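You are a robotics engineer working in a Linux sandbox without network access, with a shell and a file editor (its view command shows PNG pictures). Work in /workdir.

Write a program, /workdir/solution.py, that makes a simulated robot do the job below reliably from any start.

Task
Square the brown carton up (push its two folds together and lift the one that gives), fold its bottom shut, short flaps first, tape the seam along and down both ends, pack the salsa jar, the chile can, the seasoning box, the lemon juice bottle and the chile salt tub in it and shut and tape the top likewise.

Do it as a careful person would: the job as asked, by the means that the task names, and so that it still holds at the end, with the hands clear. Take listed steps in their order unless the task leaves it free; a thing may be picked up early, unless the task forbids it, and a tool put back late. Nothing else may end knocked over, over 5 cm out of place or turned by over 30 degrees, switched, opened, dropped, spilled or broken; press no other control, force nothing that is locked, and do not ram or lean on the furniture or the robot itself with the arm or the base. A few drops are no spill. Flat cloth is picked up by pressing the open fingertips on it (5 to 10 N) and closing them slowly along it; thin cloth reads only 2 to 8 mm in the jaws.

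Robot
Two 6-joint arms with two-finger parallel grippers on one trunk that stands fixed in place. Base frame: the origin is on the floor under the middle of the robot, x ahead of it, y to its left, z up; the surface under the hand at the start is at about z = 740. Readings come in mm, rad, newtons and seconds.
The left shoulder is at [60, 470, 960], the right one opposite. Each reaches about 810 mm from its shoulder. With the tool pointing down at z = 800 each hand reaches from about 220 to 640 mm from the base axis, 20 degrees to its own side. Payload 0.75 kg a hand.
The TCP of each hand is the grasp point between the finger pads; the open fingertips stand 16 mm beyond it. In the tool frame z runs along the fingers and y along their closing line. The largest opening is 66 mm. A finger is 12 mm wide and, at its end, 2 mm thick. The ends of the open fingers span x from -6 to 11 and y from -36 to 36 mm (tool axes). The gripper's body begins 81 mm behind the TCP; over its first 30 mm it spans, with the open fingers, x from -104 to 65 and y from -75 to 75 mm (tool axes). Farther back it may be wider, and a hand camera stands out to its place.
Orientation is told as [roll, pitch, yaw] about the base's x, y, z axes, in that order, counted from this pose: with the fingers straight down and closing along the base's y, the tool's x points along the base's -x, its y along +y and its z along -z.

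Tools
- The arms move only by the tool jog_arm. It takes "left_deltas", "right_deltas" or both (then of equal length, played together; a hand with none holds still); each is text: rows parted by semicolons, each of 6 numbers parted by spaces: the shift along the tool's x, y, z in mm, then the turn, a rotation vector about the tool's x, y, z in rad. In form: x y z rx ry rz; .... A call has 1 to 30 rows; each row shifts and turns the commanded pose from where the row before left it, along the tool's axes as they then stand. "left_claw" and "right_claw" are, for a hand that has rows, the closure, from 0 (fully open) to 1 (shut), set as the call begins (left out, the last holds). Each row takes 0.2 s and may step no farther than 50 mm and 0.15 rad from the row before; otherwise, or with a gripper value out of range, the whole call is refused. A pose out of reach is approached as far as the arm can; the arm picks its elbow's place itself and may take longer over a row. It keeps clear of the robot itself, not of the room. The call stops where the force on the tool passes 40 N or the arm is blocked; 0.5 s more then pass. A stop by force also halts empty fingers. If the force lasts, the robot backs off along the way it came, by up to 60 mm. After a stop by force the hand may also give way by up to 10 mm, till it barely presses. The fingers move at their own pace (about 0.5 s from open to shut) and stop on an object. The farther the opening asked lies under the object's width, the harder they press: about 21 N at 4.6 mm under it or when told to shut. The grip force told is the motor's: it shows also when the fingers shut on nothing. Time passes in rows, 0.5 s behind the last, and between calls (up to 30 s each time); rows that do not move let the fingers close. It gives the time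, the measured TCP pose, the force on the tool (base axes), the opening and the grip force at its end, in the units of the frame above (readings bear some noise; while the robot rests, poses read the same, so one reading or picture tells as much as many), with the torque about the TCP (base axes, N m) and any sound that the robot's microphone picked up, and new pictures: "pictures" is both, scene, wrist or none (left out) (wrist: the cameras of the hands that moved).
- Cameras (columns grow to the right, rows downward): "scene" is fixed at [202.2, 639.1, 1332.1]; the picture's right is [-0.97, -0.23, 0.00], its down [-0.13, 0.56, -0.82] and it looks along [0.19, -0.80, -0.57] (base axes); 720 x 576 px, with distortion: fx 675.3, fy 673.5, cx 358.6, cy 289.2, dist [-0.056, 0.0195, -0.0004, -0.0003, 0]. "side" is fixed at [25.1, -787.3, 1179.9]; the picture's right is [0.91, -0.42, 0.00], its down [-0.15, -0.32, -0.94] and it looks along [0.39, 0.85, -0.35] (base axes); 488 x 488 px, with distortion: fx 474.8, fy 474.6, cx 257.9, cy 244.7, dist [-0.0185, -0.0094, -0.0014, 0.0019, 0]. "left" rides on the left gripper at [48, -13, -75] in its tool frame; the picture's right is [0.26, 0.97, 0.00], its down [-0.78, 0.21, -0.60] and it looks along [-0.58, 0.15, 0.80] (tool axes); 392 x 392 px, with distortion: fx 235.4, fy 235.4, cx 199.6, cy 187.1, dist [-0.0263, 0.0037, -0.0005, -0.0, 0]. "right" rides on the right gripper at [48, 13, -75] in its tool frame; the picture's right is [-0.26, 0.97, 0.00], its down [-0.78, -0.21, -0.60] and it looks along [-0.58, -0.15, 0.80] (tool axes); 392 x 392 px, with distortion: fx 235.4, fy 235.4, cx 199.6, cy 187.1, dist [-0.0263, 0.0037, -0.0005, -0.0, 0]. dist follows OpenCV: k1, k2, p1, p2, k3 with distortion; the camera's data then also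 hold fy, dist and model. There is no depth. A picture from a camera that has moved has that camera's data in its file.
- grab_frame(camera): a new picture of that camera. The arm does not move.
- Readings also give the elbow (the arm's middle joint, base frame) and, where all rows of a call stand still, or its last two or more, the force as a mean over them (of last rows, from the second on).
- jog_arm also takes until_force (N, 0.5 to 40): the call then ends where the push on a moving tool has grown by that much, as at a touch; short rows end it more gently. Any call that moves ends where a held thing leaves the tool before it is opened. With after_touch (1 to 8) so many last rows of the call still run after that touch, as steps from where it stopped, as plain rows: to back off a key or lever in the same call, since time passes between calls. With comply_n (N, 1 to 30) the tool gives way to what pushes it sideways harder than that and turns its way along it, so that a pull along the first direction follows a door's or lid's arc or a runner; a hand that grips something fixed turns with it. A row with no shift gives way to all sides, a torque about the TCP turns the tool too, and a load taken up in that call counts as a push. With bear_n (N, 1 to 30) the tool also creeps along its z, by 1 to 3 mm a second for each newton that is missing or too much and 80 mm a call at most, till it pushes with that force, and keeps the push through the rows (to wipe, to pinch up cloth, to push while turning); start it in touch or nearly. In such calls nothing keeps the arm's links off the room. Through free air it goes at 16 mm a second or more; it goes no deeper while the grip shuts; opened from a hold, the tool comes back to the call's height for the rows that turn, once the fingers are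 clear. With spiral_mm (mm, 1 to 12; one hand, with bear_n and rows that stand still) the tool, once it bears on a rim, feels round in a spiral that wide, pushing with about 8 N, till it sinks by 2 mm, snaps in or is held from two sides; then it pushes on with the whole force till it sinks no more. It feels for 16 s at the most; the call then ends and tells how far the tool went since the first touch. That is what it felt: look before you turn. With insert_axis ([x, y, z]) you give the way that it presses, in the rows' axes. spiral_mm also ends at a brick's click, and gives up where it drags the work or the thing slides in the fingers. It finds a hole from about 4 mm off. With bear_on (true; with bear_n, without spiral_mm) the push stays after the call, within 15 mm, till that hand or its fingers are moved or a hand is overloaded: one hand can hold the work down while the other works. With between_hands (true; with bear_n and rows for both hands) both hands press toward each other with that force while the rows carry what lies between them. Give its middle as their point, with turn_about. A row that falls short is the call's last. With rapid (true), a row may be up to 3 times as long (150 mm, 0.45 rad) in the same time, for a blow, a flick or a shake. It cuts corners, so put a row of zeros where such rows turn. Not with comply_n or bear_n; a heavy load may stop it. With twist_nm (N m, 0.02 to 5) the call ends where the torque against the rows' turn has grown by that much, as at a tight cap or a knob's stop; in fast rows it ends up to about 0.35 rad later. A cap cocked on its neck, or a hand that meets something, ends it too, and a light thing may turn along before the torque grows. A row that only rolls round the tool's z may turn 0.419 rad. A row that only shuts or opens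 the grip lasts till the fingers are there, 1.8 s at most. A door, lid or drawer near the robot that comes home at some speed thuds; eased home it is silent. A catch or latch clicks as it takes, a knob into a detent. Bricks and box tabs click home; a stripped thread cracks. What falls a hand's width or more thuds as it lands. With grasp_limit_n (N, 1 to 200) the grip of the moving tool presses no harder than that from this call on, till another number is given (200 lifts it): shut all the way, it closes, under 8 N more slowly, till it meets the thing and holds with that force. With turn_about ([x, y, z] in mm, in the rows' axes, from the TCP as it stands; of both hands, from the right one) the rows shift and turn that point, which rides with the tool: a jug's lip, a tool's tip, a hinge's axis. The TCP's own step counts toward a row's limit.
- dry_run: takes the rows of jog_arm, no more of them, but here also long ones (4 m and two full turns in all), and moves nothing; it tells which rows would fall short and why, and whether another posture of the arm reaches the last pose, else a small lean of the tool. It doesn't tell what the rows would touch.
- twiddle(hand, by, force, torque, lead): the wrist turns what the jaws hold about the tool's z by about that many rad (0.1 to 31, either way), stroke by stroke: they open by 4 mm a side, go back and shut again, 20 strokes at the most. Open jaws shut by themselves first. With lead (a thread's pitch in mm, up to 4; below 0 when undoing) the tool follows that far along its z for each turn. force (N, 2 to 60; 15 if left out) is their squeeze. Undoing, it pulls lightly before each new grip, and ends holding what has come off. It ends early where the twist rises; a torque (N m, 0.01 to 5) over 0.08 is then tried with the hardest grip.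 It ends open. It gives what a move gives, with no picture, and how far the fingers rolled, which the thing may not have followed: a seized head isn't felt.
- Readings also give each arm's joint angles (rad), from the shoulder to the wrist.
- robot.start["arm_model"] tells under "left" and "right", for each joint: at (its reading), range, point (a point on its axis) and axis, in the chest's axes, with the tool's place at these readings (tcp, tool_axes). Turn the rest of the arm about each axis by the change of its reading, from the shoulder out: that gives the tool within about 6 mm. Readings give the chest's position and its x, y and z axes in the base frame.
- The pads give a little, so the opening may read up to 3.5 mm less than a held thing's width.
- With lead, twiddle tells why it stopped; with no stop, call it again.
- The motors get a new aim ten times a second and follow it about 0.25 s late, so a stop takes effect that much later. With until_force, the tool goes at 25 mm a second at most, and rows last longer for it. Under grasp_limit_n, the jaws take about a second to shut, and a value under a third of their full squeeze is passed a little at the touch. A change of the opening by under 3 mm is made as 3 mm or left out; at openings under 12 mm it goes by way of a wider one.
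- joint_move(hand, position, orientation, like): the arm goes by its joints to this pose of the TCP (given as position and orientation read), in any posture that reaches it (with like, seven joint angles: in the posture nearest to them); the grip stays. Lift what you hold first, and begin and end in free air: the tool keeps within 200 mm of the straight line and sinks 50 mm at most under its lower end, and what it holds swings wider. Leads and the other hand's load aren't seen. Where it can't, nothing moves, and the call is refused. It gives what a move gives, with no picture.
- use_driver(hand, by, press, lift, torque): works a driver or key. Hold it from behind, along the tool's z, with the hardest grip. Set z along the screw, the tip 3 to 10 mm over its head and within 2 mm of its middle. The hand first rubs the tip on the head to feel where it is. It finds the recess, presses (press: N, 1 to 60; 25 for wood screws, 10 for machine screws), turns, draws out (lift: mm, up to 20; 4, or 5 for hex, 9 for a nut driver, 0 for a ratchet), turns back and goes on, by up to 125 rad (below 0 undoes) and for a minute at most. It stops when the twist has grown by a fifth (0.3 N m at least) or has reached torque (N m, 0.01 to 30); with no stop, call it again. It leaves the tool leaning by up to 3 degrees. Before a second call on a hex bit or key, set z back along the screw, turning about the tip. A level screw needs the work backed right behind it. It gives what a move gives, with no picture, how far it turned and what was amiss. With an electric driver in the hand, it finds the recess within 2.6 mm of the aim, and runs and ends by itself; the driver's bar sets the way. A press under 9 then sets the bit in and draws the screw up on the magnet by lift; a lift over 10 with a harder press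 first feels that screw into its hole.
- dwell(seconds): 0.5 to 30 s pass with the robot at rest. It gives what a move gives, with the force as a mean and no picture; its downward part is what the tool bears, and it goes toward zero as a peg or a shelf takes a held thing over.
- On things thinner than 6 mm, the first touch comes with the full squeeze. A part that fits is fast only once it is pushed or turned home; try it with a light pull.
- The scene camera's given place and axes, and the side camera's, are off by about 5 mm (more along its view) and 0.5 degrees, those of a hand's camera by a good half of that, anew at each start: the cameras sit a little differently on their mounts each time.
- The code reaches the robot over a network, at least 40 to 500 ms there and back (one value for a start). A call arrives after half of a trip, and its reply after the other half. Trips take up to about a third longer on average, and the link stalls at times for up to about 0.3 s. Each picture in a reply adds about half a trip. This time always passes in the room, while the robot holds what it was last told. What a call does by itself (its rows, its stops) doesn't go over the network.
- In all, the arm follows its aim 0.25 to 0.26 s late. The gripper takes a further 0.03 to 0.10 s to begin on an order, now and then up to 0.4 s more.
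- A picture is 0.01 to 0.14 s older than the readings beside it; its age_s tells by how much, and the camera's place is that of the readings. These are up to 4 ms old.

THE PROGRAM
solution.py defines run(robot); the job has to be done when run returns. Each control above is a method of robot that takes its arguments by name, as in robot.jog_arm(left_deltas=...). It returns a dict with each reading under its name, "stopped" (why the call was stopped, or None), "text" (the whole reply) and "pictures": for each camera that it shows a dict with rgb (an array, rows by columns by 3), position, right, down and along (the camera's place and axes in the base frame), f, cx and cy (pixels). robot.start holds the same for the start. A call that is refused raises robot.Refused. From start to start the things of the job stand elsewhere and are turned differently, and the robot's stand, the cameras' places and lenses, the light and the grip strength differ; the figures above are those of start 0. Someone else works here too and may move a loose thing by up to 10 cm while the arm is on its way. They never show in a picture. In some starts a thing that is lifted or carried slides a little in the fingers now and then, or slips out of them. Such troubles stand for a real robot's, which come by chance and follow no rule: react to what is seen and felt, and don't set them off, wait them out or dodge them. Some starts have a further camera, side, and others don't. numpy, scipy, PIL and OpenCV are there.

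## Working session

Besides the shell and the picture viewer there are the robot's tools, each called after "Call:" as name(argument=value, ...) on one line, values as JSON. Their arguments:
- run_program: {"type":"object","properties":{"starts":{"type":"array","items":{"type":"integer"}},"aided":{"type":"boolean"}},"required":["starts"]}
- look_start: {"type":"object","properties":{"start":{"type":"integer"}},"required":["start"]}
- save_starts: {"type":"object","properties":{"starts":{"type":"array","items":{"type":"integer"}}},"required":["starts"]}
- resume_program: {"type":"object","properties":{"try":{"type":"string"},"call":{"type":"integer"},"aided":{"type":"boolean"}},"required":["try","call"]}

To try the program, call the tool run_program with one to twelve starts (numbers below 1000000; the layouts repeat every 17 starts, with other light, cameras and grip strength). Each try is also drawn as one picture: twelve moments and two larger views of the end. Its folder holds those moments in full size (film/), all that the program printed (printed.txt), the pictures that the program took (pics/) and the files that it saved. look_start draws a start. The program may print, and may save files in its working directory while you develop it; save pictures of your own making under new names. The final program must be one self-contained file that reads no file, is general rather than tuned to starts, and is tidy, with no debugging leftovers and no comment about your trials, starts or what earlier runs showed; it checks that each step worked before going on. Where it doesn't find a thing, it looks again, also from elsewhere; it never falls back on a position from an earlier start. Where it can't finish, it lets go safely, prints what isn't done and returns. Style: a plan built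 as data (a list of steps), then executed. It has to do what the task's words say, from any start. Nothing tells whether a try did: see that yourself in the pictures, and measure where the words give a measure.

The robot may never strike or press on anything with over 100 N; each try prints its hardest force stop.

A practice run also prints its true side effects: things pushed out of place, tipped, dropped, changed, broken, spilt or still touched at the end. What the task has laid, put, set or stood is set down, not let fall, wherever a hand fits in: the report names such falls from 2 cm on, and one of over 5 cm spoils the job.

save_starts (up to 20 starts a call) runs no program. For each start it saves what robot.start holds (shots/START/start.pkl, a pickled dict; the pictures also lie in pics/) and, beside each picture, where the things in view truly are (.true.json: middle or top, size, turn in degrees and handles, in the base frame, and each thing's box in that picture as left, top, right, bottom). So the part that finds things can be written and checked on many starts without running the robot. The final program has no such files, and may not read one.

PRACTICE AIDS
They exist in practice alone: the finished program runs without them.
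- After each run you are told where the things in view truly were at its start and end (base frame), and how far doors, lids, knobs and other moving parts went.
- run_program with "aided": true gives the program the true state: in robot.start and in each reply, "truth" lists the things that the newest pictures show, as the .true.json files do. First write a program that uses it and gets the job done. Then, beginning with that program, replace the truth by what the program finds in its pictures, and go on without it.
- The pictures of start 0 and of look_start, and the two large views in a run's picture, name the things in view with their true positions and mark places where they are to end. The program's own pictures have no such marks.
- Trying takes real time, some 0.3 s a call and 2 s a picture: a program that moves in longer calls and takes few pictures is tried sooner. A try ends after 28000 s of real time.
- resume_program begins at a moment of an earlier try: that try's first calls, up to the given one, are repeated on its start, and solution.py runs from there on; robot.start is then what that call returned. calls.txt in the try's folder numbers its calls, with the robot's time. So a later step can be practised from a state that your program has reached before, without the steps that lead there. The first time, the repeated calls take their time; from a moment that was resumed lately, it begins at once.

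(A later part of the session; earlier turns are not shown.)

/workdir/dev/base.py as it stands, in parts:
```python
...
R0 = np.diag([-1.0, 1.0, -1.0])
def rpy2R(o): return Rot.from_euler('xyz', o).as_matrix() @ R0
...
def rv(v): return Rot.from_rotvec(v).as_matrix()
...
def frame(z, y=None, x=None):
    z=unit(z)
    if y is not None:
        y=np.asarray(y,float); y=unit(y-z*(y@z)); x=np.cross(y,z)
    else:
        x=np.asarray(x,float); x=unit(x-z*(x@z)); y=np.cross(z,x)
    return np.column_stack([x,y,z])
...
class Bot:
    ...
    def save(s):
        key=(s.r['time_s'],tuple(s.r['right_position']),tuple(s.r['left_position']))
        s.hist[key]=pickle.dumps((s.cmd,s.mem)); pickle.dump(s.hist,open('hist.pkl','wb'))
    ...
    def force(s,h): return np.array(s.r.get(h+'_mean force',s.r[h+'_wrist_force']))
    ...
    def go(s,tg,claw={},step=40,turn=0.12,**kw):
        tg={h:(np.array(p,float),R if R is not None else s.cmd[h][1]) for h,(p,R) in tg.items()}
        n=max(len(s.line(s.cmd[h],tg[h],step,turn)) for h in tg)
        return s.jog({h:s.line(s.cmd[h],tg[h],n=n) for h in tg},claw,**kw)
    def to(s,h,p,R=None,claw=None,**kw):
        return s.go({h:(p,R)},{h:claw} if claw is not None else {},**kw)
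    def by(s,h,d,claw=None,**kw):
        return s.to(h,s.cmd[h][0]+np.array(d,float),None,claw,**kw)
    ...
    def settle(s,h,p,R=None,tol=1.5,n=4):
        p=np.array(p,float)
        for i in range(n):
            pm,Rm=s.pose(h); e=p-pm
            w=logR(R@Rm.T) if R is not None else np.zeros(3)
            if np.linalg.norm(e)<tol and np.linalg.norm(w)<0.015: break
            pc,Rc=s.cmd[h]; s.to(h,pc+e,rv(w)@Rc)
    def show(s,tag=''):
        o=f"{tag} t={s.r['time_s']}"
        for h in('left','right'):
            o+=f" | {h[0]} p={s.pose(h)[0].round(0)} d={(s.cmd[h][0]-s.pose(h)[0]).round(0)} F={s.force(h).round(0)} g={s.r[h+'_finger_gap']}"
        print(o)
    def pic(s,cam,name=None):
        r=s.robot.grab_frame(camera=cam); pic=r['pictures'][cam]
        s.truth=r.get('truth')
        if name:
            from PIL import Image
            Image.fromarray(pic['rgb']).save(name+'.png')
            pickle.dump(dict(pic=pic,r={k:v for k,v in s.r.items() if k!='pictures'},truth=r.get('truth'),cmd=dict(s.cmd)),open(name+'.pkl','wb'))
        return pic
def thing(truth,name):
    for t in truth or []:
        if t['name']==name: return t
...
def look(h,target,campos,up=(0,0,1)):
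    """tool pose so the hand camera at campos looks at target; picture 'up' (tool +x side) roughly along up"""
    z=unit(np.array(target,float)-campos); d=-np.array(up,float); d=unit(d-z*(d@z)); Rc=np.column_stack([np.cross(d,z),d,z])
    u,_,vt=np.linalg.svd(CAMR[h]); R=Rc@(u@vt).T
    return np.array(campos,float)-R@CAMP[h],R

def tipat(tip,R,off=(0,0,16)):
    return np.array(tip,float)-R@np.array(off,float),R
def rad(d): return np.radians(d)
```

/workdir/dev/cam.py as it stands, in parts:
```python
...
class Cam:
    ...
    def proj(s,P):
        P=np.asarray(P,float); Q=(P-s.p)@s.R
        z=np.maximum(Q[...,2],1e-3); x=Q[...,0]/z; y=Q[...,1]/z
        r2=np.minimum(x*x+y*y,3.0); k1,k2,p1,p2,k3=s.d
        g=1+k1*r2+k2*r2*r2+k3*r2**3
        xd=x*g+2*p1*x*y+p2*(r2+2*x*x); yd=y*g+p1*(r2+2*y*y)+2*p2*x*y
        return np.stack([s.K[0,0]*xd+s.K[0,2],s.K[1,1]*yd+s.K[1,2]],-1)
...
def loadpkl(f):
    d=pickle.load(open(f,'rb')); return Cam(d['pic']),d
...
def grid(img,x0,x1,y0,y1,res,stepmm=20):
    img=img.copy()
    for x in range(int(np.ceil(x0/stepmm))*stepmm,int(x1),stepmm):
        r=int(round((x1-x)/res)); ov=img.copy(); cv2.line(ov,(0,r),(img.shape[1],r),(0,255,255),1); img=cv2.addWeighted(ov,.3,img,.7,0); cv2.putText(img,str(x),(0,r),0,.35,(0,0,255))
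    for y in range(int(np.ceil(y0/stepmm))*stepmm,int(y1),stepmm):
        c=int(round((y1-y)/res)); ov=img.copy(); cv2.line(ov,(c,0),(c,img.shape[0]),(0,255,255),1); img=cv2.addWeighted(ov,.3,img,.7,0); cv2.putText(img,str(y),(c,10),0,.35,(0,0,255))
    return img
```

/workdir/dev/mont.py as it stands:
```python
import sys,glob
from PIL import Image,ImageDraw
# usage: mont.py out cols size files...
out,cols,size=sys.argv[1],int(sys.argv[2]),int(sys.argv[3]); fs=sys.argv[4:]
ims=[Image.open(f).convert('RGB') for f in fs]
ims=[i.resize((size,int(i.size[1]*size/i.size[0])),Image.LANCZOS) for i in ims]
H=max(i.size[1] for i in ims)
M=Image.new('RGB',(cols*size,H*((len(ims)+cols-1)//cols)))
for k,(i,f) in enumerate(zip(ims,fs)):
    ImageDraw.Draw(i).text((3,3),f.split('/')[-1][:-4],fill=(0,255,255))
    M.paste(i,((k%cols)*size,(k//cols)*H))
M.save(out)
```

```bash
cd /workdir && cat > solution.py <<'EOF'
import sys; sys.path.insert(0,'/workdir/dev')
from base import *
def run(robot):
    b=Bot(robot)
    def st(n,save=False):
        b.pic('scene',n if save else None); t=b.truth; c=thing(t,'brown carton'); w=thing(t,'brown carton left wall'); b.show(f"{n} {c['centre']} tilt{c['tilt']} a={w and w['now']}"); return w['now'] if w else 0
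    def RR(lean): return frame((0,np.sin(rad(lean)),-np.cos(rad(lean))),x=(-1,0,0))
    for v,(ll,lr) in enumerate([(22,22),(35,35),(10,35),(35,10)]):
        b.pic('scene'); c=thing(b.truth,'brown carton')['centre']; x=c[0]-8; yl=c[1]+105; yr=yl-352
        RL=RR(-ll); Rr=RR(lr)
        b.go({'left':tipat((x,yl+15,790),RL),'right':tipat((x,yr-15,790),Rr)},{'left':1,'right':1})
        b.go({'left':tipat((x,yl+15,739),RL),'right':tipat((x,yr-15,739),Rr)},step=10); st(f'{v}a')
        b.go({'left':tipat((x,yl+2,740),RL),'right':tipat((x,yr-2,744),Rr)},step=5); st(f'{v}b',True)
        for k in range(5):
            b.go({'left':(b.cmd['left'][0]+[0,-3,0],None),'right':(b.cmd['right'][0]+[0,3,0],None)}); a=st(f'{v}c{k}')
            if b.r['stopped'] or b.force('right')[1]<-24: break
        for k in range(3):
            b.by('right',(0,1,12),step=4); a=st(f'{v}d{k}',True)
        if a>4: return
        b.by('right',(0,-5,-25),step=4)
        b.go({'left':(b.cmd['left'][0]+[0,30,0],None),'right':(b.cmd['right'][0]+[0,-30,0],None)})
        b.go({'left':(b.cmd['left'][0]+[0,0,40],None),'right':(b.cmd['right'][0]+[0,0,40],None)})
EOF
```

```text
(no output)
```

Call:
run_program(starts=[7], aided=true)

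```text
start 7: the program ran to its end; ended at 110 s after 100 calls; force stops 3, the hardest at 48 N; side effects: none; picture: runs/009_start7/film.png
truly, at the start (base frame, mm): brown carton middle [315.0, 75.0, 742.0], turned -90.0 degrees; salsa jar middle [417.0, 287.0, 778.0], turned 28.0 degrees; brown carton inside top [268.0, 75.0, 813.0], turned -90.0 degrees; chile can middle [499.0, 32.0, 770.0], turned 83.0 degrees; seasoning box middle [526.0, 219.0, 779.0], turned 67.0 degrees; lemon juice bottle middle [474.0, -83.0, 782.0], turned -48.0 degrees; chile salt tub middle [490.0, -160.0, 781.0], turned -90.0 degrees; brown carton back wall middle [315.0, -65.0, 751.0], turned to 178.0 degrees (shut 90.0, open 0.0); brown carton back top flap middle [404.0, -65.0, 751.0], turned to 0.0 degrees (shut 90.0, open 0.0); brown carton back bottom flap middle [226.0, -65.0, 751.0], turned to 0.0 degrees (shut 90.0, open 0.0); red tape gun middle [356.0, -283.0, 769.0], turned 5.0 degrees; brown carton front top flap middle [404.0, 75.0, 742.0], turned to 0.0 degrees (shut 90.0, open 0.0); brown carton left wall middle [315.0, 110.0, 748.0], turned to 2.0 degrees (shut 90.0, open 0.0); brown carton left top flap middle [400.0, 110.0, 748.0], turned to 0.0 degrees (shut 90.0, open 0.0); brown carton front bottom flap middle [226.0, 75.0, 742.0], turned to 0.0 degrees (shut 90.0, open 0.0); brown carton left bottom flap middle [230.0, 110.0, 748.0], turned to 0.0 degrees (shut 90.0, open 0.0)
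truly, at the end (base frame, mm): brown carton middle [321.0, 108.0, 742.0], turned -90.0 degrees; salsa jar middle [417.0, 287.0, 778.0], turned 28.0 degrees; brown carton inside top [274.0, 107.0, 813.0], turned -90.0 degrees; chile can middle [499.0, 32.0, 770.0], turned 83.0 degrees; seasoning box middle [526.0, 219.0, 779.0], turned 67.0 degrees; lemon juice bottle middle [474.0, -83.0, 782.0], turned -48.0 degrees; chile salt tub middle [490.0, -160.0, 781.0], turned -90.0 degrees; brown carton left wall middle [321.0, 143.0, 748.0], turned to 2.0 degrees (shut 90.0, open 0.0); red tape gun middle [363.0, -279.0, 769.0], turned 5.0 degrees; brown carton left top flap middle [406.0, 143.0, 748.0], turned to 0.0 degrees (shut 90.0, open 0.0); brown carton left bottom flap middle [236.0, 142.0, 748.0], turned to 0.0 degrees (shut 90.0, open 0.0); brown carton right wall middle [322.0, -68.0, 744.0], turned to 2.0 degrees (shut 90.0, open 0.0); brown carton front top flap middle [410.0, 108.0, 742.0], turned to 0.0 degrees (shut 90.0, open 0.0); brown carton front bottom flap middle [232.0, 107.0, 742.0], turned to 0.0 degrees (shut 90.0, open 0.0); brown carton right bottom flap middle [237.0, -68.0, 744.0], turned to -0.0 degrees (shut 90.0, open 0.0); brown carton back wall middle [321.0, -32.0, 751.0], turned to 178.0 degrees (shut 90.0, open 0.0)
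truly, parts that move: brown carton back wall turns from 90 (shut) to 0 (open) degrees: 178 at the start, 178 to 178 on the way, 178 at the end; brown carton back top flap turns from 90 (shut) to 0 (open) degrees: 0 at the start, 0 to 0 on the way, 0 at the end; brown carton back bottom flap turns from 90 (shut) to 0 (open) degrees: 0 at the start, 0 to 0 on the way, 0 at the end; brown carton front top flap turns from 90 (shut) to 0 (open) degrees: 0 at the start, 0 to 0 on the way, 0 at the end; brown carton left wall turns from 90 (shut) to 0 (open) degrees: 2 at the start, 2 to 2 on the way, 2 at the end; brown carton left top flap turns from 90 (shut) to 0 (open) degrees: 0 at the start, 0 to 0 on the way, 0 at the end; brown carton front bottom flap turns from 90 (shut) to 0 (open) degrees: 0 at the start, 0 to 0 on the way, 0 at the end; brown carton left bottom flap turns from 90 (shut) to 0 (open) degrees: 0 at the start, 0 to 0 on the way, 0 at the end
.0, 742.0] tilt0 a=2.0 t=69.2 | l p=[314. 160. 762.] d=[-0. -2. -1.] F=[-5.  7.  4.] g=0.0 | r p=[ 322. -192.  773.] d=[ 1.  2. -1.] F=[-5. -4.  5.] g=0.0
2c4 [320.0, 59.0, 742.0] tilt0 a=2.0 t=70.8 | l p=[314. 156. 763.] d=[-0. -1. -2.] F=[-6.  7.  3.] g=0.0 | r p=[ 322. -189.  774.] d=[ 1.  2. -2.] F=[-5. -6.  4.] g=0.0
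2d0 [320.0, 59.0, 742.0] tilt0 a=2.0 t=73.2 | l p=[314. 156. 763.] d=[-1. -1. -2.] F=[-4.  5.  2.] g=0.0 | r p=[ 320. -189.  777.] d=[4. 3. 8.] F=[ 2.  1. -8.] g=0.0
2d1 [320.0, 59.0, 742.0] tilt0 a=2.0 t=75.6 | l p=[314. 155. 763.] d=[-1. -1. -2.] F=[-4.  5.  4.] g=0.0 | r p=[ 320. -188.  787.] d=[4. 3. 9.] F=[-1. -0. -8.] g=0.0
2d2 [320.0, 59.0, 742.0] tilt0 a=2.0 t=77.9 | l p=[314. 155. 763.] d=[-1. -0. -2.] F=[-4.  4.  3.] g=0.0 | r p=[ 320. -187.  802.] d=[3. 3. 7.] F=[ 2.  1. -8.] g=0.0
3a [320.0, 81.0, 742.0] tilt0 a=2.0 t=87.2 | l p=[310. 210. 755.] d=[ 2.  1. -3.] F=[-5.  4.  5.] g=0.0 | r p=[ 313. -184.  759.] d=[-1. -0. -4.] F=[ 1. -1. 11.] g=0.0
3b [320.0, 81.0, 742.0] tilt0 a=2.0 t=89.3 | l p=[311. 197. 755.] d=[ 1.  0. -2.] F=[-4.  4.  6.] g=0.0 | r p=[ 310. -173.  760.] d=[ 2.  2. -0.] F=[-6. -7.  3.] g=0.0
3c0 [320.0, 80.0, 742.0] tilt0 a=2.0 t=91.1 | l p=[312. 195. 756.] d=[ 0. -1. -2.] F=[-5.  4.  4.] g=0.0 | r p=[ 310. -171.  760.] d=[2. 3. 0.] F=[-6. -7.  2.] g=0.0
3c1 [320.0, 79.0, 742.0] tilt0 a=2.0 t=92.7 | l p=[312. 193. 756.] d=[ 0. -2. -3.] F=[-6.  5.  4.] g=0.0 | r p=[ 311. -168.  760.] d=[1. 3. 0.] F=[-6. -6.  3.] g=0.0
3c2 [320.0, 79.0, 742.0] tilt0 a=2.0 t=94.4 | l p=[313. 190. 756.] d=[-1. -1. -3.] F=[-4.  5.  6.] g=0.0 | r p=[ 312. -165.  760.] d=[0. 3. 0.] F=[-5. -7.  4.] g=0.0
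3c3 [319.0, 80.0, 742.0] tilt0 a=2.0 t=96.0 | l p=[313. 186. 757.] d=[-1. -1. -3.] F=[-4.  4.  6.] g=0.0 | r p=[ 312. -164.  760.] d=[-0.  5.  0.] F=[-5. -8.  4.] g=0.0
3c4 [319.0, 83.0, 742.0] tilt0 a=2.0 t=97.6 | l p=[313. 184. 757.] d=[-1. -1. -3.] F=[-5.  5.  6.] g=0.0 | r p=[ 314. -161.  759.] d=[-2.  5.  0.] F=[-6. -9.  6.] g=0.0
3d0 [319.0, 84.0, 742.0] tilt0 a=2.0 t=99.9 | l p=[313. 182. 757.] d=[-1. -0. -4.] F=[-5.  4.  5.] g=0.0 | r p=[ 308. -160.  762.] d=[ 4.  5. 10.] F=[ 2.  1. -8.] g=0.0
3d1 [319.0, 84.0, 742.0] tilt0 a=2.0 t=102.2 | l p=[313. 182. 757.] d=[-1.  0. -4.] F=[-4.  3.  4.] g=0.0 | r p=[ 309. -159.  775.] d=[3. 5. 9.] F=[ 0. -0. -8.] g=0.0
3d2 [319.0, 84.0, 742.0] tilt0 a=2.0 t=104.7 | l p=[313. 182. 757.] d=[-1.  0. -4.] F=[-4.  4.  3.] g=0.0 | r p=[ 308. -158.  786.] d=[ 4.  5. 10.] F=[ 0. -1. -7.] g=0.0
```

```bash
cd /workdir/runs/009_start7 && head -27 printed.txt | cut -c1-175; python3 /workdir/dev/mont.py /workdir/pics/a.png 2 640 0b.png 0d1.png 1b.png 1d1.png
```

```text
0a [315.0, 75.0, 742.0] tilt0 a=2.0 t=4.8 | l p=[311. 198. 760.] d=[-4.  3. -6.] F=[0. 0. 4.] g=0.0 | r p=[ 308. -190.  760.] d=[-1. -3. -6.] F=[-2. -1.  5.] g=0.0
0b [315.0, 75.0, 742.0] tilt0 a=2.0 t=6.9 | l p=[307. 188. 758.] d=[ 0.  0. -3.] F=[-5.  6.  5.] g=0.0 | r p=[ 308. -181.  762.] d=[-1.  1. -3.] F=[-6. -5.  2.] g=0.0
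0c0 [315.0, 75.0, 742.0] tilt0 a=2.0 t=8.7 | l p=[307. 188. 757.] d=[-0. -3. -2.] F=[-5.  7.  5.] g=0.0 | r p=[ 310. -180.  762.] d=[-2.  3. -3.] F=[-7. -7.  4.] g=0.0
0c1 [315.0, 75.0, 742.0] tilt0 a=2.0 t=10.5 | l p=[309. 187. 757.] d=[-2. -5. -3.] F=[-6. 10.  6.] g=0.0 | r p=[ 310. -180.  761.] d=[-3.  6. -2.] F=[ -5. -10.   4.] g=0.0
0c2 [315.0, 75.0, 742.0] tilt0 a=2.0 t=12.2 | l p=[310. 187. 755.] d=[-2. -8. -0.] F=[-6. 11.  6.] g=0.0 | r p=[ 311. -179.  760.] d=[-4.  8. -2.] F=[ -6. -12.   4.] g=0.0
0c3 [317.0, 75.0, 742.0] tilt0 a=2.0 t=13.8 | l p=[311. 187. 755.] d=[ -4. -11.  -1.] F=[-7. 13.  5.] g=0.0 | r p=[ 312. -179.  760.] d=[-5. 11. -1.] F=[ -7. -14.   4.] g=0.0
0c4 [317.0, 75.0, 742.0] tilt0 a=2.0 t=15.5 | l p=[312. 186. 755.] d=[ -5. -14.  -0.] F=[-11.  21.  13.] g=0.0 | r p=[ 312. -179.  760.] d=[-6. 14. -1.] F=[ -9. -20.  12.] g=0
0d0 [318.0, 73.0, 742.0] tilt0 a=2.0 t=17.9 | l p=[314. 185. 755.] d=[ -7. -12.  -0.] F=[-6. 14.  8.] g=0.0 | r p=[ 312. -179.  760.] d=[-5. 15. 10.] F=[ 1. -9. -8.] g=0.0
0d1 [319.0, 73.0, 746.0] tilt2 a=2.0 t=20.4 | l p=[314. 184. 755.] d=[ -7. -11.  -0.] F=[-4. 13.  8.] g=0.0 | r p=[ 311. -178.  774.] d=[-4. 15.  9.] F=[ 0. -8. -9.] g=0.0
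0d2 [318.0, 73.0, 749.0] tilt4 a=2.0 t=22.9 | l p=[315. 184. 755.] d=[ -8. -11.  -0.] F=[-4. 13.  7.] g=0.0 | r p=[ 310. -176.  786.] d=[-2. 14.  9.] F=[ 0. -8. -9.] g=0.0
  STOP stopped in row 6 (right hand): the force on the tool passed its limit at 40 N (the readings are from after the stop); the commanded pose is now the measured one
1a [317.0, 73.0, 743.0] tilt1 a=2.0 t=32.3 | l p=[309. 201. 755.] d=[0. 0. 0.] F=[ 1. -2. -1.] g=0.0 | r p=[ 310. -193.  760.] d=[0. 0. 0.] F=[4. 2. 2.] g=0.0
1b [319.0, 77.0, 744.0] tilt1 a=2.0 t=34.4 | l p=[310. 193. 756.] d=[ 0. -4. -2.] F=[-6.  8.  7.] g=0.0 | r p=[ 308. -189.  758.] d=[ 2.  4. -1.] F=[-6. -8.  6.] g=0.0
1c0 [320.0, 77.0, 744.0] tilt1 a=2.0 t=36.3 | l p=[310. 193. 755.] d=[-0. -7. -2.] F=[-6. 12. 11.] g=0.0 | r p=[ 309. -189.  759.] d=[ 1.  7. -1.] F=[ -9. -13.  12.] g=0.0
1c1 [321.0, 77.0, 744.0] tilt1 a=2.0 t=38.0 | l p=[312. 193. 755.] d=[ -2. -10.  -2.] F=[-10.  16.  13.] g=0.0 | r p=[ 309. -188.  759.] d=[ 1.  9. -2.] F=[-10. -17.  14.] g=0
1c2 [322.0, 71.0, 744.0] tilt1 a=2.0 t=39.6 | l p=[314. 190. 755.] d=[ -4. -10.  -2.] F=[-6. 14. 10.] g=0.0 | r p=[ 312. -183.  760.] d=[-2.  7. -3.] F=[-5. -9. 11.] g=0.0
1c3 [322.0, 68.0, 744.0] tilt1 a=2.0 t=41.2 | l p=[314. 184. 755.] d=[-4. -7. -2.] F=[-5. 10.  7.] g=0.0 | r p=[ 311. -177.  760.] d=[-1.  4. -3.] F=[-5. -6.  8.] g=0.0
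1c4 [322.0, 65.0, 744.0] tilt1 a=2.0 t=42.9 | l p=[315. 183. 755.] d=[-5. -9. -2.] F=[-5. 10.  5.] g=0.0 | r p=[ 312. -174.  760.] d=[-2.  4. -3.] F=[-5. -8. 10.] g=0.0
1d0 [319.0, 60.0, 744.0] tilt1 a=2.0 t=45.1 | l p=[309. 176. 756.] d=[ 1. -2. -2.] F=[-5.  3.  5.] g=0.0 | r p=[ 308. -172.  763.] d=[2. 3. 6.] F=[ 4.  3. -9.] g=0.0
1d1 [319.0, 59.0, 744.0] tilt1 a=2.0 t=47.4 | l p=[310. 176. 756.] d=[ 0. -1. -2.] F=[-4.  4.  5.] g=0.0 | r p=[ 309. -170.  775.] d=[1. 2. 6.] F=[  5.   4. -10.] g=0.0
1d2 [320.0, 59.0, 744.0] tilt1 a=2.0 t=49.9 | l p=[310. 175. 756.] d=[ 0. -1. -3.] F=[-4.  3.  3.] g=0.0 | r p=[ 308. -170.  786.] d=[2. 3. 7.] F=[ 4.  3. -9.] g=0.0
  STOP stopped in row 6 (right hand): the force on the tool passed its limit at 42 N (the readings are from after the stop); the commanded pose is now the measured one
2a [320.0, 59.0, 742.0] tilt0 a=2.0 t=59.7 | l p=[311. 185. 759.] d=[0. 0. 0.] F=[ 0. -1. -6.] g=0.0 | r p=[ 318. -207.  772.] d=[0. 0. 0.] F=[-2.  1.  2.] g=0.0
  STOP stopped in row 4 (right hand): the force on the tool passed its limit at 48 N (the readings are from after the stop); the commanded pose is now the measured one
2b [320.0, 59.0, 742.0] tilt0 a=2.0 t=62.3 | l p=[314. 170. 761.] d=[0. 0. 0.] F=[-1.  0.  0.] g=0.0 | r p=[ 323. -202.  772.] d=[0. 0. 0.] F=[-0.  0.  3.] g=0.0
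2c0 [320.0, 59.0, 742.0] tilt0 a=2.0 t=64.2 | l p=[313. 169. 761.] d=[ 0. -2.  0.] F=[-3.  3.  1.] g=0.0 | r p=[ 323. -201.  773.] d=[ 1.  2. -0.] F=[-1. -2.  2.] g=0.0
2c1 [320.0, 59.0, 742.0] tilt0 a=2.0 t=65.8 | l p=[313. 166. 762.] d=[ 1. -2. -1.] F=[-5.  6.  2.] g=0.0 | r p=[ 322. -198.  773.] d=[ 2.  2. -1.] F=[-4. -3.  2.] g=0.0
```

View /workdir/pics/a.png

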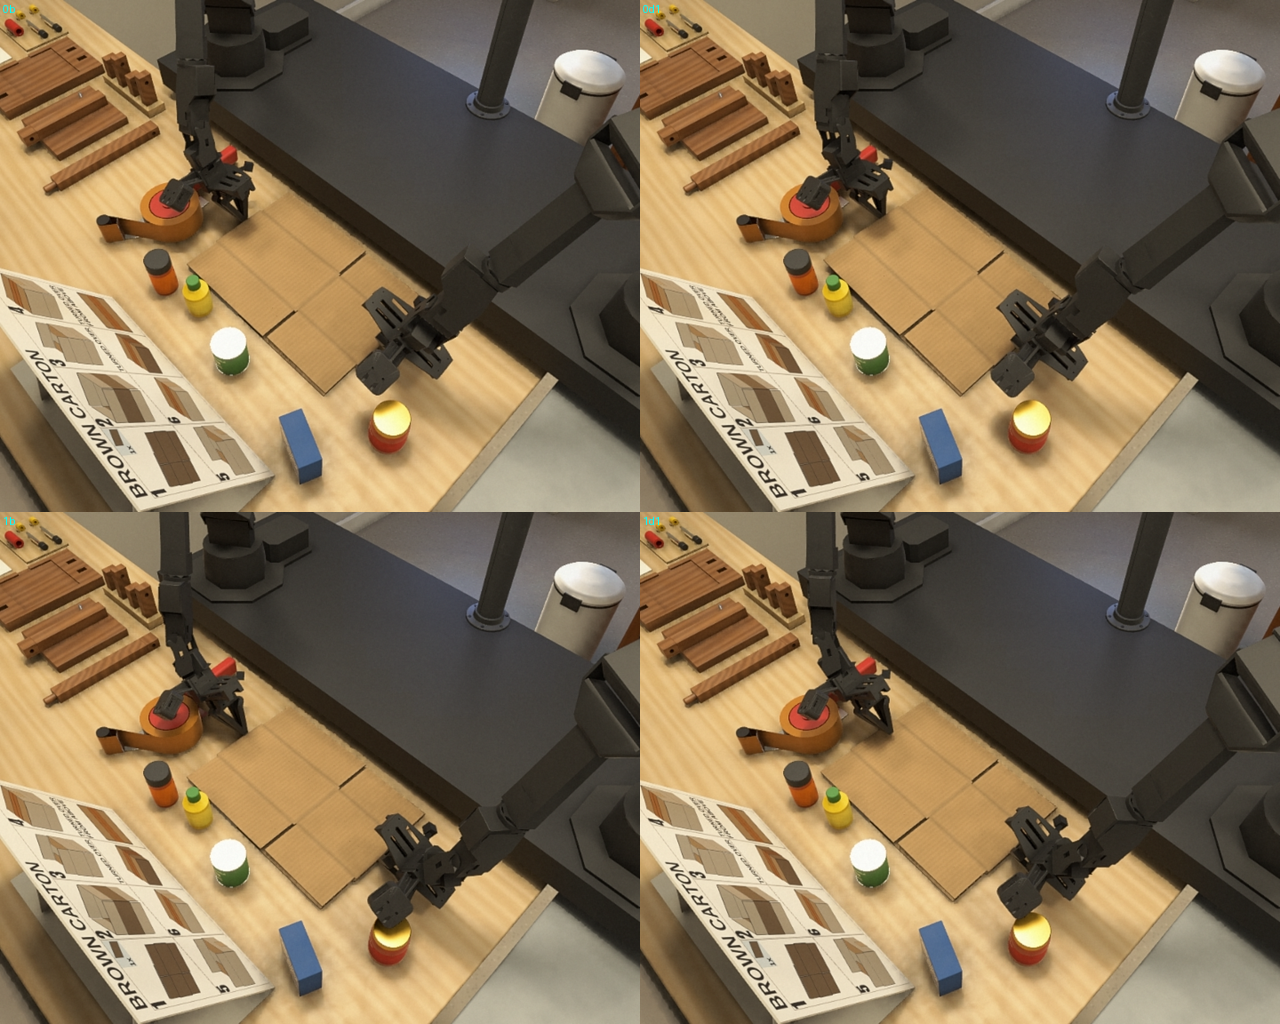

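```bash
cd /workdir && grep " 15.5 s" runs/009_start7/calls.txt; cat > solution.py <<'EOF'
import sys; sys.path.insert(0,'/workdir/dev')
from base import *
def run(robot):
    b=Bot(robot)
    def st(n,save=False):
        b.pic('scene',n if save else None); t=b.truth; c=thing(t,'brown carton'); w=thing(t,'brown carton left wall'); b.show(f"{n} {c['centre']} tilt{c['tilt']} a={w and w['now']}"); return w['now'] if w else 0
    for k in range(7):
        b.go({'left':(b.cmd['left'][0]+[1.5,-4,0],rv([-0.01,0,0])@b.cmd['left'][1]),'right':(b.cmd['right'][0]+[1.5,4,1],rv([0.01,0,0])@b.cmd['right'][1])}); a=st(f'c{k}')
        if b.r['stopped'] or a>3: break
    for k in range(4):
        b.by('right',(0,1,10),step=4); a=st(f'd{k}',True)
EOF
```

```text
15 15.5 s jog_arm
```

Call:
resume_program(try="009_start7", call=15, aided=true)

```text
start 7: the program ran to its end; ended at 30 s after 14 calls; force stops 1, the hardest at 40 N; side effects: kit carton is still touched; kit carton left is still touched; picture: runs/010_start7/film.png
truly, at the start (base frame, mm): brown carton middle [315.0, 75.0, 742.0], turned -90.0 degrees; salsa jar middle [417.0, 287.0, 778.0], turned 28.0 degrees; brown carton inside top [268.0, 75.0, 813.0], turned -90.0 degrees; chile can middle [499.0, 32.0, 770.0], turned 83.0 degrees; seasoning box middle [526.0, 219.0, 779.0], turned 67.0 degrees; lemon juice bottle middle [474.0, -83.0, 782.0], turned -48.0 degrees; chile salt tub middle [490.0, -160.0, 781.0], turned -90.0 degrees; brown carton back wall middle [315.0, -65.0, 751.0], turned to 178.0 degrees (shut 90.0, open 0.0); brown carton back top flap middle [404.0, -65.0, 751.0], turned to 0.0 degrees (shut 90.0, open 0.0); brown carton back bottom flap middle [226.0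, -65.0, 751.0], turned to 0.0 degrees (shut 90.0, open 0.0); red tape gun middle [356.0, -283.0, 769.0], turned 5.0 degrees; brown carton front top flap middle [404.0, 75.0, 742.0], turned to 0.0 degrees (shut 90.0, open 0.0); brown carton left wall middle [315.0, 110.0, 748.0], turned to 2.0 degrees (shut 90.0, open 0.0); brown carton left top flap middle [400.0, 110.0, 748.0], turned to 0.0 degrees (shut 90.0, open 0.0); brown carton front bottom flap middle [226.0, 75.0, 742.0], turned to 0.0 degrees (shut 90.0, open 0.0); brown carton left bottom flap middle [230.0, 110.0, 748.0], turned to 0.0 degrees (shut 90.0, open 0.0)
truly, at the end (base frame, mm): brown carton middle [325.0, 73.0, 742.0], turned -89.0 degrees; salsa jar middle [417.0, 287.0, 778.0], turned 28.0 degrees; brown carton inside top [278.0, 72.0, 813.0], turned -89.0 degrees; chile can middle [499.0, 32.0, 770.0], turned 83.0 degrees; seasoning box middle [526.0, 219.0, 779.0], turned 67.0 degrees; lemon juice bottle middle [474.0, -83.0, 782.0], turned -48.0 degrees; chile salt tub middle [490.0, -160.0, 781.0], turned -90.0 degrees; brown carton left wall middle [325.0, 108.0, 748.0], turned to 2.0 degrees (shut 90.0, open 0.0); brown carton right wall middle [327.0, -102.0, 744.0], turned to 2.0 degrees (shut 90.0, open 0.0); brown carton right bottom flap middle [242.0, -103.0, 744.0], turned to -0.0 degrees (shut 90.0, open 0.0); brown carton left bottom flap middle [240.0, 107.0, 748.0], turned to 0.0 degrees (shut 90.0, open 0.0); brown carton left top flap middle [410.0, 109.0, 748.0], turned to 0.0 degrees (shut 90.0, open 0.0); red tape gun middle [356.0, -283.0, 769.0], turned 5.0 degrees; brown carton back wall middle [327.0, -67.0, 751.0], turned to 178.0 degrees (shut 90.0, open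 0.0); brown carton back bottom flap middle [238.0, -68.0, 751.0], turned to 0.0 degrees (shut 90.0, open 0.0); brown carton front bottom flap middle [236.0, 72.0, 742.0], turned to 0.0 degrees (shut 90.0, open 0.0)
truly, parts that move: brown carton back wall turns from 90 (shut) to 0 (open) degrees: 178 at the start, 178 to 178 on the way, 178 at the end; brown carton back top flap turns from 90 (shut) to 0 (open) degrees: 0 at the start, 0 to 0 on the way, 0 at the end; brown carton back bottom flap turns from 90 (shut) to 0 (open) degrees: 0 at the start, 0 to 0 on the way, 0 at the end; brown carton front top flap turns from 90 (shut) to 0 (open) degrees: 0 at the start, 0 to 0 on the way, 0 at the end; brown carton left wall turns from 90 (shut) to 0 (open) degrees: 2 at the start, 2 to 2 on the way, 2 at the end; brown carton left top flap turns from 90 (shut) to 0 (open) degrees: 0 at the start, 0 to 0 on the way, 0 at the end; brown carton front bottom flap turns from 90 (shut) to 0 (open) degrees: 0 at the start, 0 to 0 on the way, 0 at the end; brown carton left bottom flap turns from 90 (shut) to 0 (open) degrees: 0 at the start, 0 to 0 on the way, 0 at the end
c0 [318.0, 75.0, 742.0] tilt0 a=2.0 t=16.7 | l p=[313. 187. 755.] d=[ -4. -18.   0.] F=[-13.  26.  21.] g=0.0 | r p=[ 314. -179.  760.] d=[-5. 18.  0.] F=[-12. -24.  16.] g=0.0
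c1 [321.0, 74.0, 742.0] tilt0 a=2.0 t=18.3 | l p=[316. 186. 755.] d=[ -6. -21.   0.] F=[-13.  30.  23.] g=0.0 | r p=[ 318. -179.  759.] d=[-8. 22.  1.] F=[-11. -28.  13.] g=0.0
  STOP stopped in row 1 (left hand): the force on the tool passed its limit at 40 N (the readings are from after the stop); the commanded pose is now the measured one
c2 [325.0, 73.0, 742.0] tilt0 a=2.0 t=20.4 | l p=[319. 185. 755.] d=[0. 0. 0.] F=[-2.  2.  3.] g=0.0 | r p=[ 322. -181.  759.] d=[0. 0. 0.] F=[-0. -0. -1.] g=0.0
d0 [325.0, 73.0, 742.0] tilt0 a=2.0 t=22.4 | l p=[319. 185. 755.] d=[ 0.  0. -0.] F=[-1.  0.  2.] g=0.0 | r p=[ 319. -182.  764.] d=[2. 2. 5.] F=[ 2.  2. -9.] g=0.0
d1 [325.0, 73.0, 742.0] tilt0 a=2.0 t=24.6 | l p=[319. 185. 755.] d=[-0.  0. -0.] F=[-0.  0.  0.] g=0.0 | r p=[ 319. -181.  772.] d=[3. 2. 6.] F=[ 0.  1. -8.] g=0.0
d2 [325.0, 73.0, 742.0] tilt0 a=2.0 t=26.8 | l p=[319. 185. 755.] d=[-0.  0. -0.] F=[-1.  1. -0.] g=0.0 | r p=[ 319. -181.  783.] d=[3. 3. 6.] F=[ 3.  1. -8.] g=0.0
d3 [325.0, 73.0, 742.0] tilt0 a=2.0 t=29.1 | l p=[319. 185. 755.] d=[-0.  0. -0.] F=[-1.  1.  0.] g=0.0 | r p=[ 318. -181.  792.] d=[4. 4. 7.] F=[-1. -1. -9.] g=0.0
```

```bash
cd /workdir && grep " 22.9 s" runs/009_start7/calls.txt; sed -i 's/for k in range(7):/for k in range(9):/; s/\[1.5,-4,0\]/[0,-2.5,1]/; s/\[1.5,4,1\]/[0,2.5,0]/; s/for k in range(4):/for k in range(2):/' solution.py
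```

```text
21 22.9 s jog_arm
```

Call:
resume_program(try="009_start7", call=21, aided=true)

```text
start 7: the program ran to its end; ended at 42 s after 22 calls; force stops 0; side effects: kit carton is still touched; kit carton right is still touched; kit carton left is still touched; picture: runs/011_start7/film.png
truly, at the start (base frame, mm): brown carton middle [315.0, 75.0, 742.0], turned -90.0 degrees; salsa jar middle [417.0, 287.0, 778.0], turned 28.0 degrees; brown carton inside top [268.0, 75.0, 813.0], turned -90.0 degrees; chile can middle [499.0, 32.0, 770.0], turned 83.0 degrees; seasoning box middle [526.0, 219.0, 779.0], turned 67.0 degrees; lemon juice bottle middle [474.0, -83.0, 782.0], turned -48.0 degrees; chile salt tub middle [490.0, -160.0, 781.0], turned -90.0 degrees; brown carton back wall middle [315.0, -65.0, 751.0], turned to 178.0 degrees (shut 90.0, open 0.0); brown carton back top flap middle [404.0, -65.0, 751.0], turned to 0.0 degrees (shut 90.0, open 0.0); brown carton back bottom flap middle [226.0, -65.0, 751.0], turned to 0.0 degrees (shut 90.0, open 0.0); red tape gun middle [356.0, -283.0, 769.0], turned 5.0 degrees; brown carton front top flap middle [404.0, 75.0, 742.0], turned to 0.0 degrees (shut 90.0, open 0.0); brown carton left wall middle [315.0, 110.0, 748.0], turned to 2.0 degrees (shut 90.0, open 0.0); brown carton left top flap middle [400.0, 110.0, 748.0], turned to 0.0 degrees (shut 90.0, open 0.0); brown carton front bottom flap middle [226.0, 75.0, 742.0], turned to 0.0 degrees (shut 90.0, open 0.0); brown carton left bottom flap middle [230.0, 110.0, 748.0], turned to 0.0 degrees (shut 90.0, open 0.0)
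truly, at the end (base frame, mm): brown carton middle [337.0, 76.0, 754.0], turned -92.0 degrees; salsa jar middle [417.0, 287.0, 778.0], turned 28.0 degrees; brown carton inside top [292.0, 84.0, 826.0], turned -92.0 degrees; chile can middle [499.0, 32.0, 770.0], turned 83.0 degrees; seasoning box middle [526.0, 219.0, 779.0], turned 67.0 degrees; lemon juice bottle middle [480.0, -83.0, 782.0], turned -51.0 degrees; chile salt tub middle [490.0, -160.0, 781.0], turned -90.0 degrees; brown carton left wall middle [338.0, 111.0, 757.0], turned to 2.0 degrees (shut 90.0, open 0.0); brown carton right wall middle [332.0, -99.0, 774.0], turned to 2.0 degrees (shut 90.0, open 0.0); brown carton right bottom flap middle [247.0, -96.0, 776.0], turned to -0.0 degrees (shut 90.0, open 0.0); brown carton back wall middle [333.0, -63.0, 777.0], turned to 178.0 degrees (shut 90.0, open 0.0); brown carton left bottom flap middle [253.0, 114.0, 759.0], turned to 0.0 degrees (shut 90.0, open 0.0); brown carton left top flap middle [423.0, 109.0, 755.0], turned to 0.0 degrees (shut 90.0, open 0.0); red tape gun middle [356.0, -283.0, 769.0], turned 5.0 degrees; brown carton back bottom flap middle [245.0, -60.0, 779.0], turned to 0.0 degrees (shut 90.0, open 0.0); brown carton front bottom flap middle [248.0, 78.0, 756.0], turned to 0.0 degrees (shut 90.0, open 0.0)
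truly, parts that move: brown carton back wall turns from 90 (shut) to 0 (open) degrees: 178 at the start, 178 to 178 on the way, 178 at the end; brown carton back top flap turns from 90 (shut) to 0 (open) degrees: 0 at the start, 0 to 0 on the way, 0 at the end; brown carton back bottom flap turns from 90 (shut) to 0 (open) degrees: 0 at the start, 0 to 0 on the way, 0 at the end; brown carton front top flap turns from 90 (shut) to 0 (open) degrees: 0 at the start, 0 to 0 on the way, 0 at the end; brown carton left wall turns from 90 (shut) to 0 (open) degrees: 2 at the start, 2 to 2 on the way, 2 at the end; brown carton left top flap turns from 90 (shut) to 0 (open) degrees: 0 at the start, 0 to 0 on the way, 0 at the end; brown carton front bottom flap turns from 90 (shut) to 0 (open) degrees: 0 at the start, 0 to 0 on the way, 0 at the end; brown carton left bottom flap turns from 90 (shut) to 0 (open) degrees: 0 at the start, 0 to 0 on the way, 0 at the end
c0 [319.0, 72.0, 749.0] tilt4 a=2.0 t=24.0 | l p=[315. 184. 755.] d=[ -8. -14.   1.] F=[-5. 16.  7.] g=0.0 | r p=[ 311. -177.  786.] d=[-4. 17.  8.] F=[  2. -11.  -3.] g=0.0
c1 [322.0, 73.0, 750.0] tilt4 a=2.0 t=25.7 | l p=[318. 185. 755.] d=[-12. -17.   2.] F=[ 1. 14.  6.] g=0.0 | r p=[ 312. -176.  787.] d=[-5. 19.  8.] F=[  1. -14.   0.] g=0.0
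c2 [324.0, 74.0, 750.0] tilt5 a=2.0 t=27.8 | l p=[319. 186. 755.] d=[-12. -20.   3.] F=[-3. 19.  6.] g=0.0 | r p=[ 315. -176.  788.] d=[-8. 22.  7.] F=[  0. -16.   1.] g=0.0
c3 [325.0, 74.0, 750.0] tilt5 a=2.0 t=29.4 | l p=[321. 186. 755.] d=[-14. -23.   4.] F=[-1. 20.  6.] g=0.0 | r p=[ 316. -176.  788.] d=[-9. 24.  7.] F=[ -4. -20.   5.] g=0.0
c4 [328.0, 75.0, 751.0] tilt5 a=2.0 t=30.9 | l p=[323. 186. 755.] d=[-16. -26.   5.] F=[-2. 22.  6.] g=0.0 | r p=[ 318. -176.  789.] d=[-11.  26.   6.] F=[ -5. -26.   8.] g=0.0
c5 [332.0, 76.0, 752.0] tilt5 a=2.0 t=32.6 | l p=[328. 188. 756.] d=[-21. -30.   5.] F=[ 3. 24.  5.] g=0.0 | r p=[ 322. -175.  790.] d=[-15.  28.   4.] F=[ -2. -25.  11.] g=0.0
c6 [333.0, 76.0, 751.0] tilt5 a=2.0 t=34.2 | l p=[329. 188. 756.] d=[-22. -33.   6.] F=[-1. 26.  6.] g=0.0 | r p=[ 323. -175.  790.] d=[-16.  31.   5.] F=[ -3. -28.  10.] g=0.0
c7 [334.0, 76.0, 751.0] tilt4 a=2.0 t=35.9 | l p=[330. 188. 756.] d=[-23. -35.   7.] F=[ 1. 28.  5.] g=0.0 | r p=[ 324. -176.  788.] d=[-17.  34.   7.] F=[ -5. -31.  11.] g=0.0
c8 [338.0, 77.0, 751.0] tilt4 a=2.0 t=37.5 | l p=[334. 189. 757.] d=[-27. -39.   7.] F=[ 2. 29.  6.] g=0.0 | r p=[ 326. -175.  787.] d=[-19.  36.   8.] F=[ -2. -30.  11.] g=0.0
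d0 [337.0, 76.0, 751.0] tilt4 a=2.0 t=39.4 | l p=[334. 189. 756.] d=[-27. -38.   7.] F=[ 0. 28.  4.] g=0.0 | r p=[ 324. -176.  787.] d=[-17.  37.  17.] F=[ -0. -25.  -6.] g=0.0
d1 [337.0, 76.0, 754.0] tilt6 a=2.0 t=41.6 | l p=[334. 188. 756.] d=[-27. -38.   8.] F=[-0. 27.  4.] g=0.0 | r p=[ 324. -174.  797.] d=[-17.  37.  18.] F=[  0. -24.  -7.] g=0.0
```

```bash
cd /workdir
cat > solution.py <<'EOF'
import sys; sys.path.insert(0,'/workdir/dev')
from base import *
def run(robot):
    b=Bot(robot)
    tgt=np.array([330,-80,960.])
    b.go({'left':look('left',tgt+[0,0,0],tgt+np.array([0,260,0.])),'right':(tgt-[0,0,60],R0)})
    for k,(yaw,c) in enumerate([(0,0),(1.571,0),(1.571,1),(-1.571,1),(0,1)]):
        b.to('right',tgt-[0,0,60],rpy2R((0,0,yaw)),claw=c,turn=0.14); b.settle('right',tgt-[0,0,60],rpy2R((0,0,yaw))); b.pic('left',f'g{k}'); b.pic('side',f's{k}')
EOF
```

```text
(no output)
```

Call:
run_program(starts=[7])

```text
start 7: the program ran to its end; ended at 33 s after 22 calls; force stops 0; side effects: none; picture: runs/012_start7/film.png
truly, at the start (base frame, mm): brown carton middle [315.0, 75.0, 742.0], turned -90.0 degrees; salsa jar middle [417.0, 287.0, 778.0], turned 28.0 degrees; brown carton inside top [268.0, 75.0, 813.0], turned -90.0 degrees; chile can middle [499.0, 32.0, 770.0], turned 83.0 degrees; seasoning box middle [526.0, 219.0, 779.0], turned 67.0 degrees; lemon juice bottle middle [474.0, -83.0, 782.0], turned -48.0 degrees; chile salt tub middle [490.0, -160.0, 781.0], turned -90.0 degrees; brown carton back wall middle [315.0, -65.0, 751.0], turned to 178.0 degrees (shut 90.0, open 0.0); brown carton back top flap middle [404.0, -65.0, 751.0], turned to 0.0 degrees (shut 90.0, open 0.0); brown carton back bottom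 flap middle [226.0, -65.0, 751.0], turned to 0.0 degrees (shut 90.0, open 0.0); red tape gun middle [356.0, -283.0, 769.0], turned 5.0 degrees; brown carton front top flap middle [404.0, 75.0, 742.0], turned to 0.0 degrees (shut 90.0, open 0.0); brown carton left wall middle [315.0, 110.0, 748.0], turned to 2.0 degrees (shut 90.0, open 0.0); brown carton left top flap middle [400.0, 110.0, 748.0], turned to 0.0 degrees (shut 90.0, open 0.0); brown carton front bottom flap middle [226.0, 75.0, 742.0], turned to 0.0 degrees (shut 90.0, open 0.0); brown carton left bottom flap middle [230.0, 110.0, 748.0], turned to 0.0 degrees (shut 90.0, open 0.0)
truly, at the end (base frame, mm): brown carton middle [315.0, 75.0, 742.0], turned -90.0 degrees; salsa jar middle [417.0, 287.0, 778.0], turned 28.0 degrees; brown carton inside top [268.0, 75.0, 813.0], turned -90.0 degrees; chile can middle [499.0, 32.0, 770.0], turned 83.0 degrees; seasoning box middle [526.0, 219.0, 779.0], turned 67.0 degrees; lemon juice bottle middle [474.0, -83.0, 782.0], turned -48.0 degrees; chile salt tub middle [490.0, -160.0, 781.0], turned -90.0 degrees; brown carton back wall middle [315.0, -65.0, 751.0], turned to 178.0 degrees (shut 90.0, open 0.0); brown carton back top flap middle [404.0, -65.0, 751.0], turned to 0.0 degrees (shut 90.0, open 0.0); brown carton back bottom flap middle [226.0, -65.0, 751.0], turned to 0.0 degrees (shut 90.0, open 0.0); brown carton left wall middle [315.0, 110.0, 748.0], turned to 2.0 degrees (shut 90.0, open 0.0); brown carton left top flap middle [400.0, 110.0, 748.0], turned to 0.0 degrees (shut 90.0, open 0.0); red tape gun middle [356.0, -283.0, 769.0], turned 5.0 degrees; brown carton front top flap middle [404.0, 75.0, 742.0], turned to 0.0 degrees (shut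 90.0, open 0.0); brown carton left bottom flap middle [230.0, 110.0, 748.0], turned to 0.0 degrees (shut 90.0, open 0.0); brown carton front bottom flap middle [226.0, 75.0, 742.0], turned to 0.0 degrees (shut 90.0, open 0.0)
truly, parts that move: brown carton back wall turns from 90 (shut) to 0 (open) degrees: 178 at the start, 178 to 178 on the way, 178 at the end; brown carton back top flap turns from 90 (shut) to 0 (open) degrees: 0 at the start, 0 to 0 on the way, 0 at the end; brown carton back bottom flap turns from 90 (shut) to 0 (open) degrees: 0 at the start, 0 to 0 on the way, 0 at the end; brown carton front top flap turns from 90 (shut) to 0 (open) degrees: 0 at the start, 0 to 0 on the way, 0 at the end; brown carton left wall turns from 90 (shut) to 0 (open) degrees: 2 at the start, 2 to 2 on the way, 2 at the end; brown carton left top flap turns from 90 (shut) to 0 (open) degrees: 0 at the start, 0 to 0 on the way, 0 at the end; brown carton front bottom flap turns from 90 (shut) to 0 (open) degrees: 0 at the start, 0 to 0 on the way, 0 at the end; brown carton left bottom flap turns from 90 (shut) to 0 (open) degrees: 0 at the start, 0 to 0 on the way, 0 at the end
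```

```bash
cd /workdir/runs/012_start7 && cat > /tmp/a.py <<'EOF'
import sys; sys.path.insert(0,'/workdir/dev')
from cam import *
o=[]
for f in ['g0','g1','g2','g4']:
    c,d=loadpkl(f+'.pkl')
    res=0.5
    Z,X=np.meshgrid(np.arange(1130,860,-res),np.arange(450,210,-res),indexing='ij')
    uv=c.proj(np.stack([X,np.full_like(X,-80),Z],-1)).astype(np.float32)
    im=cv2.remap(c.rgb,uv[...,0],uv[...,1],cv2.INTER_CUBIC)
    im=(255*(im/255.)**0.5).astype(np.uint8)
    o.append(grid(im,860,1130,210,450,res))
Image.fromarray(np.vstack([np.hstack(o[:2]),np.hstack(o[2:])])).save('/workdir/pics/a.png')
EOF
python3 /tmp/a.py
```

```text
(no output)
```

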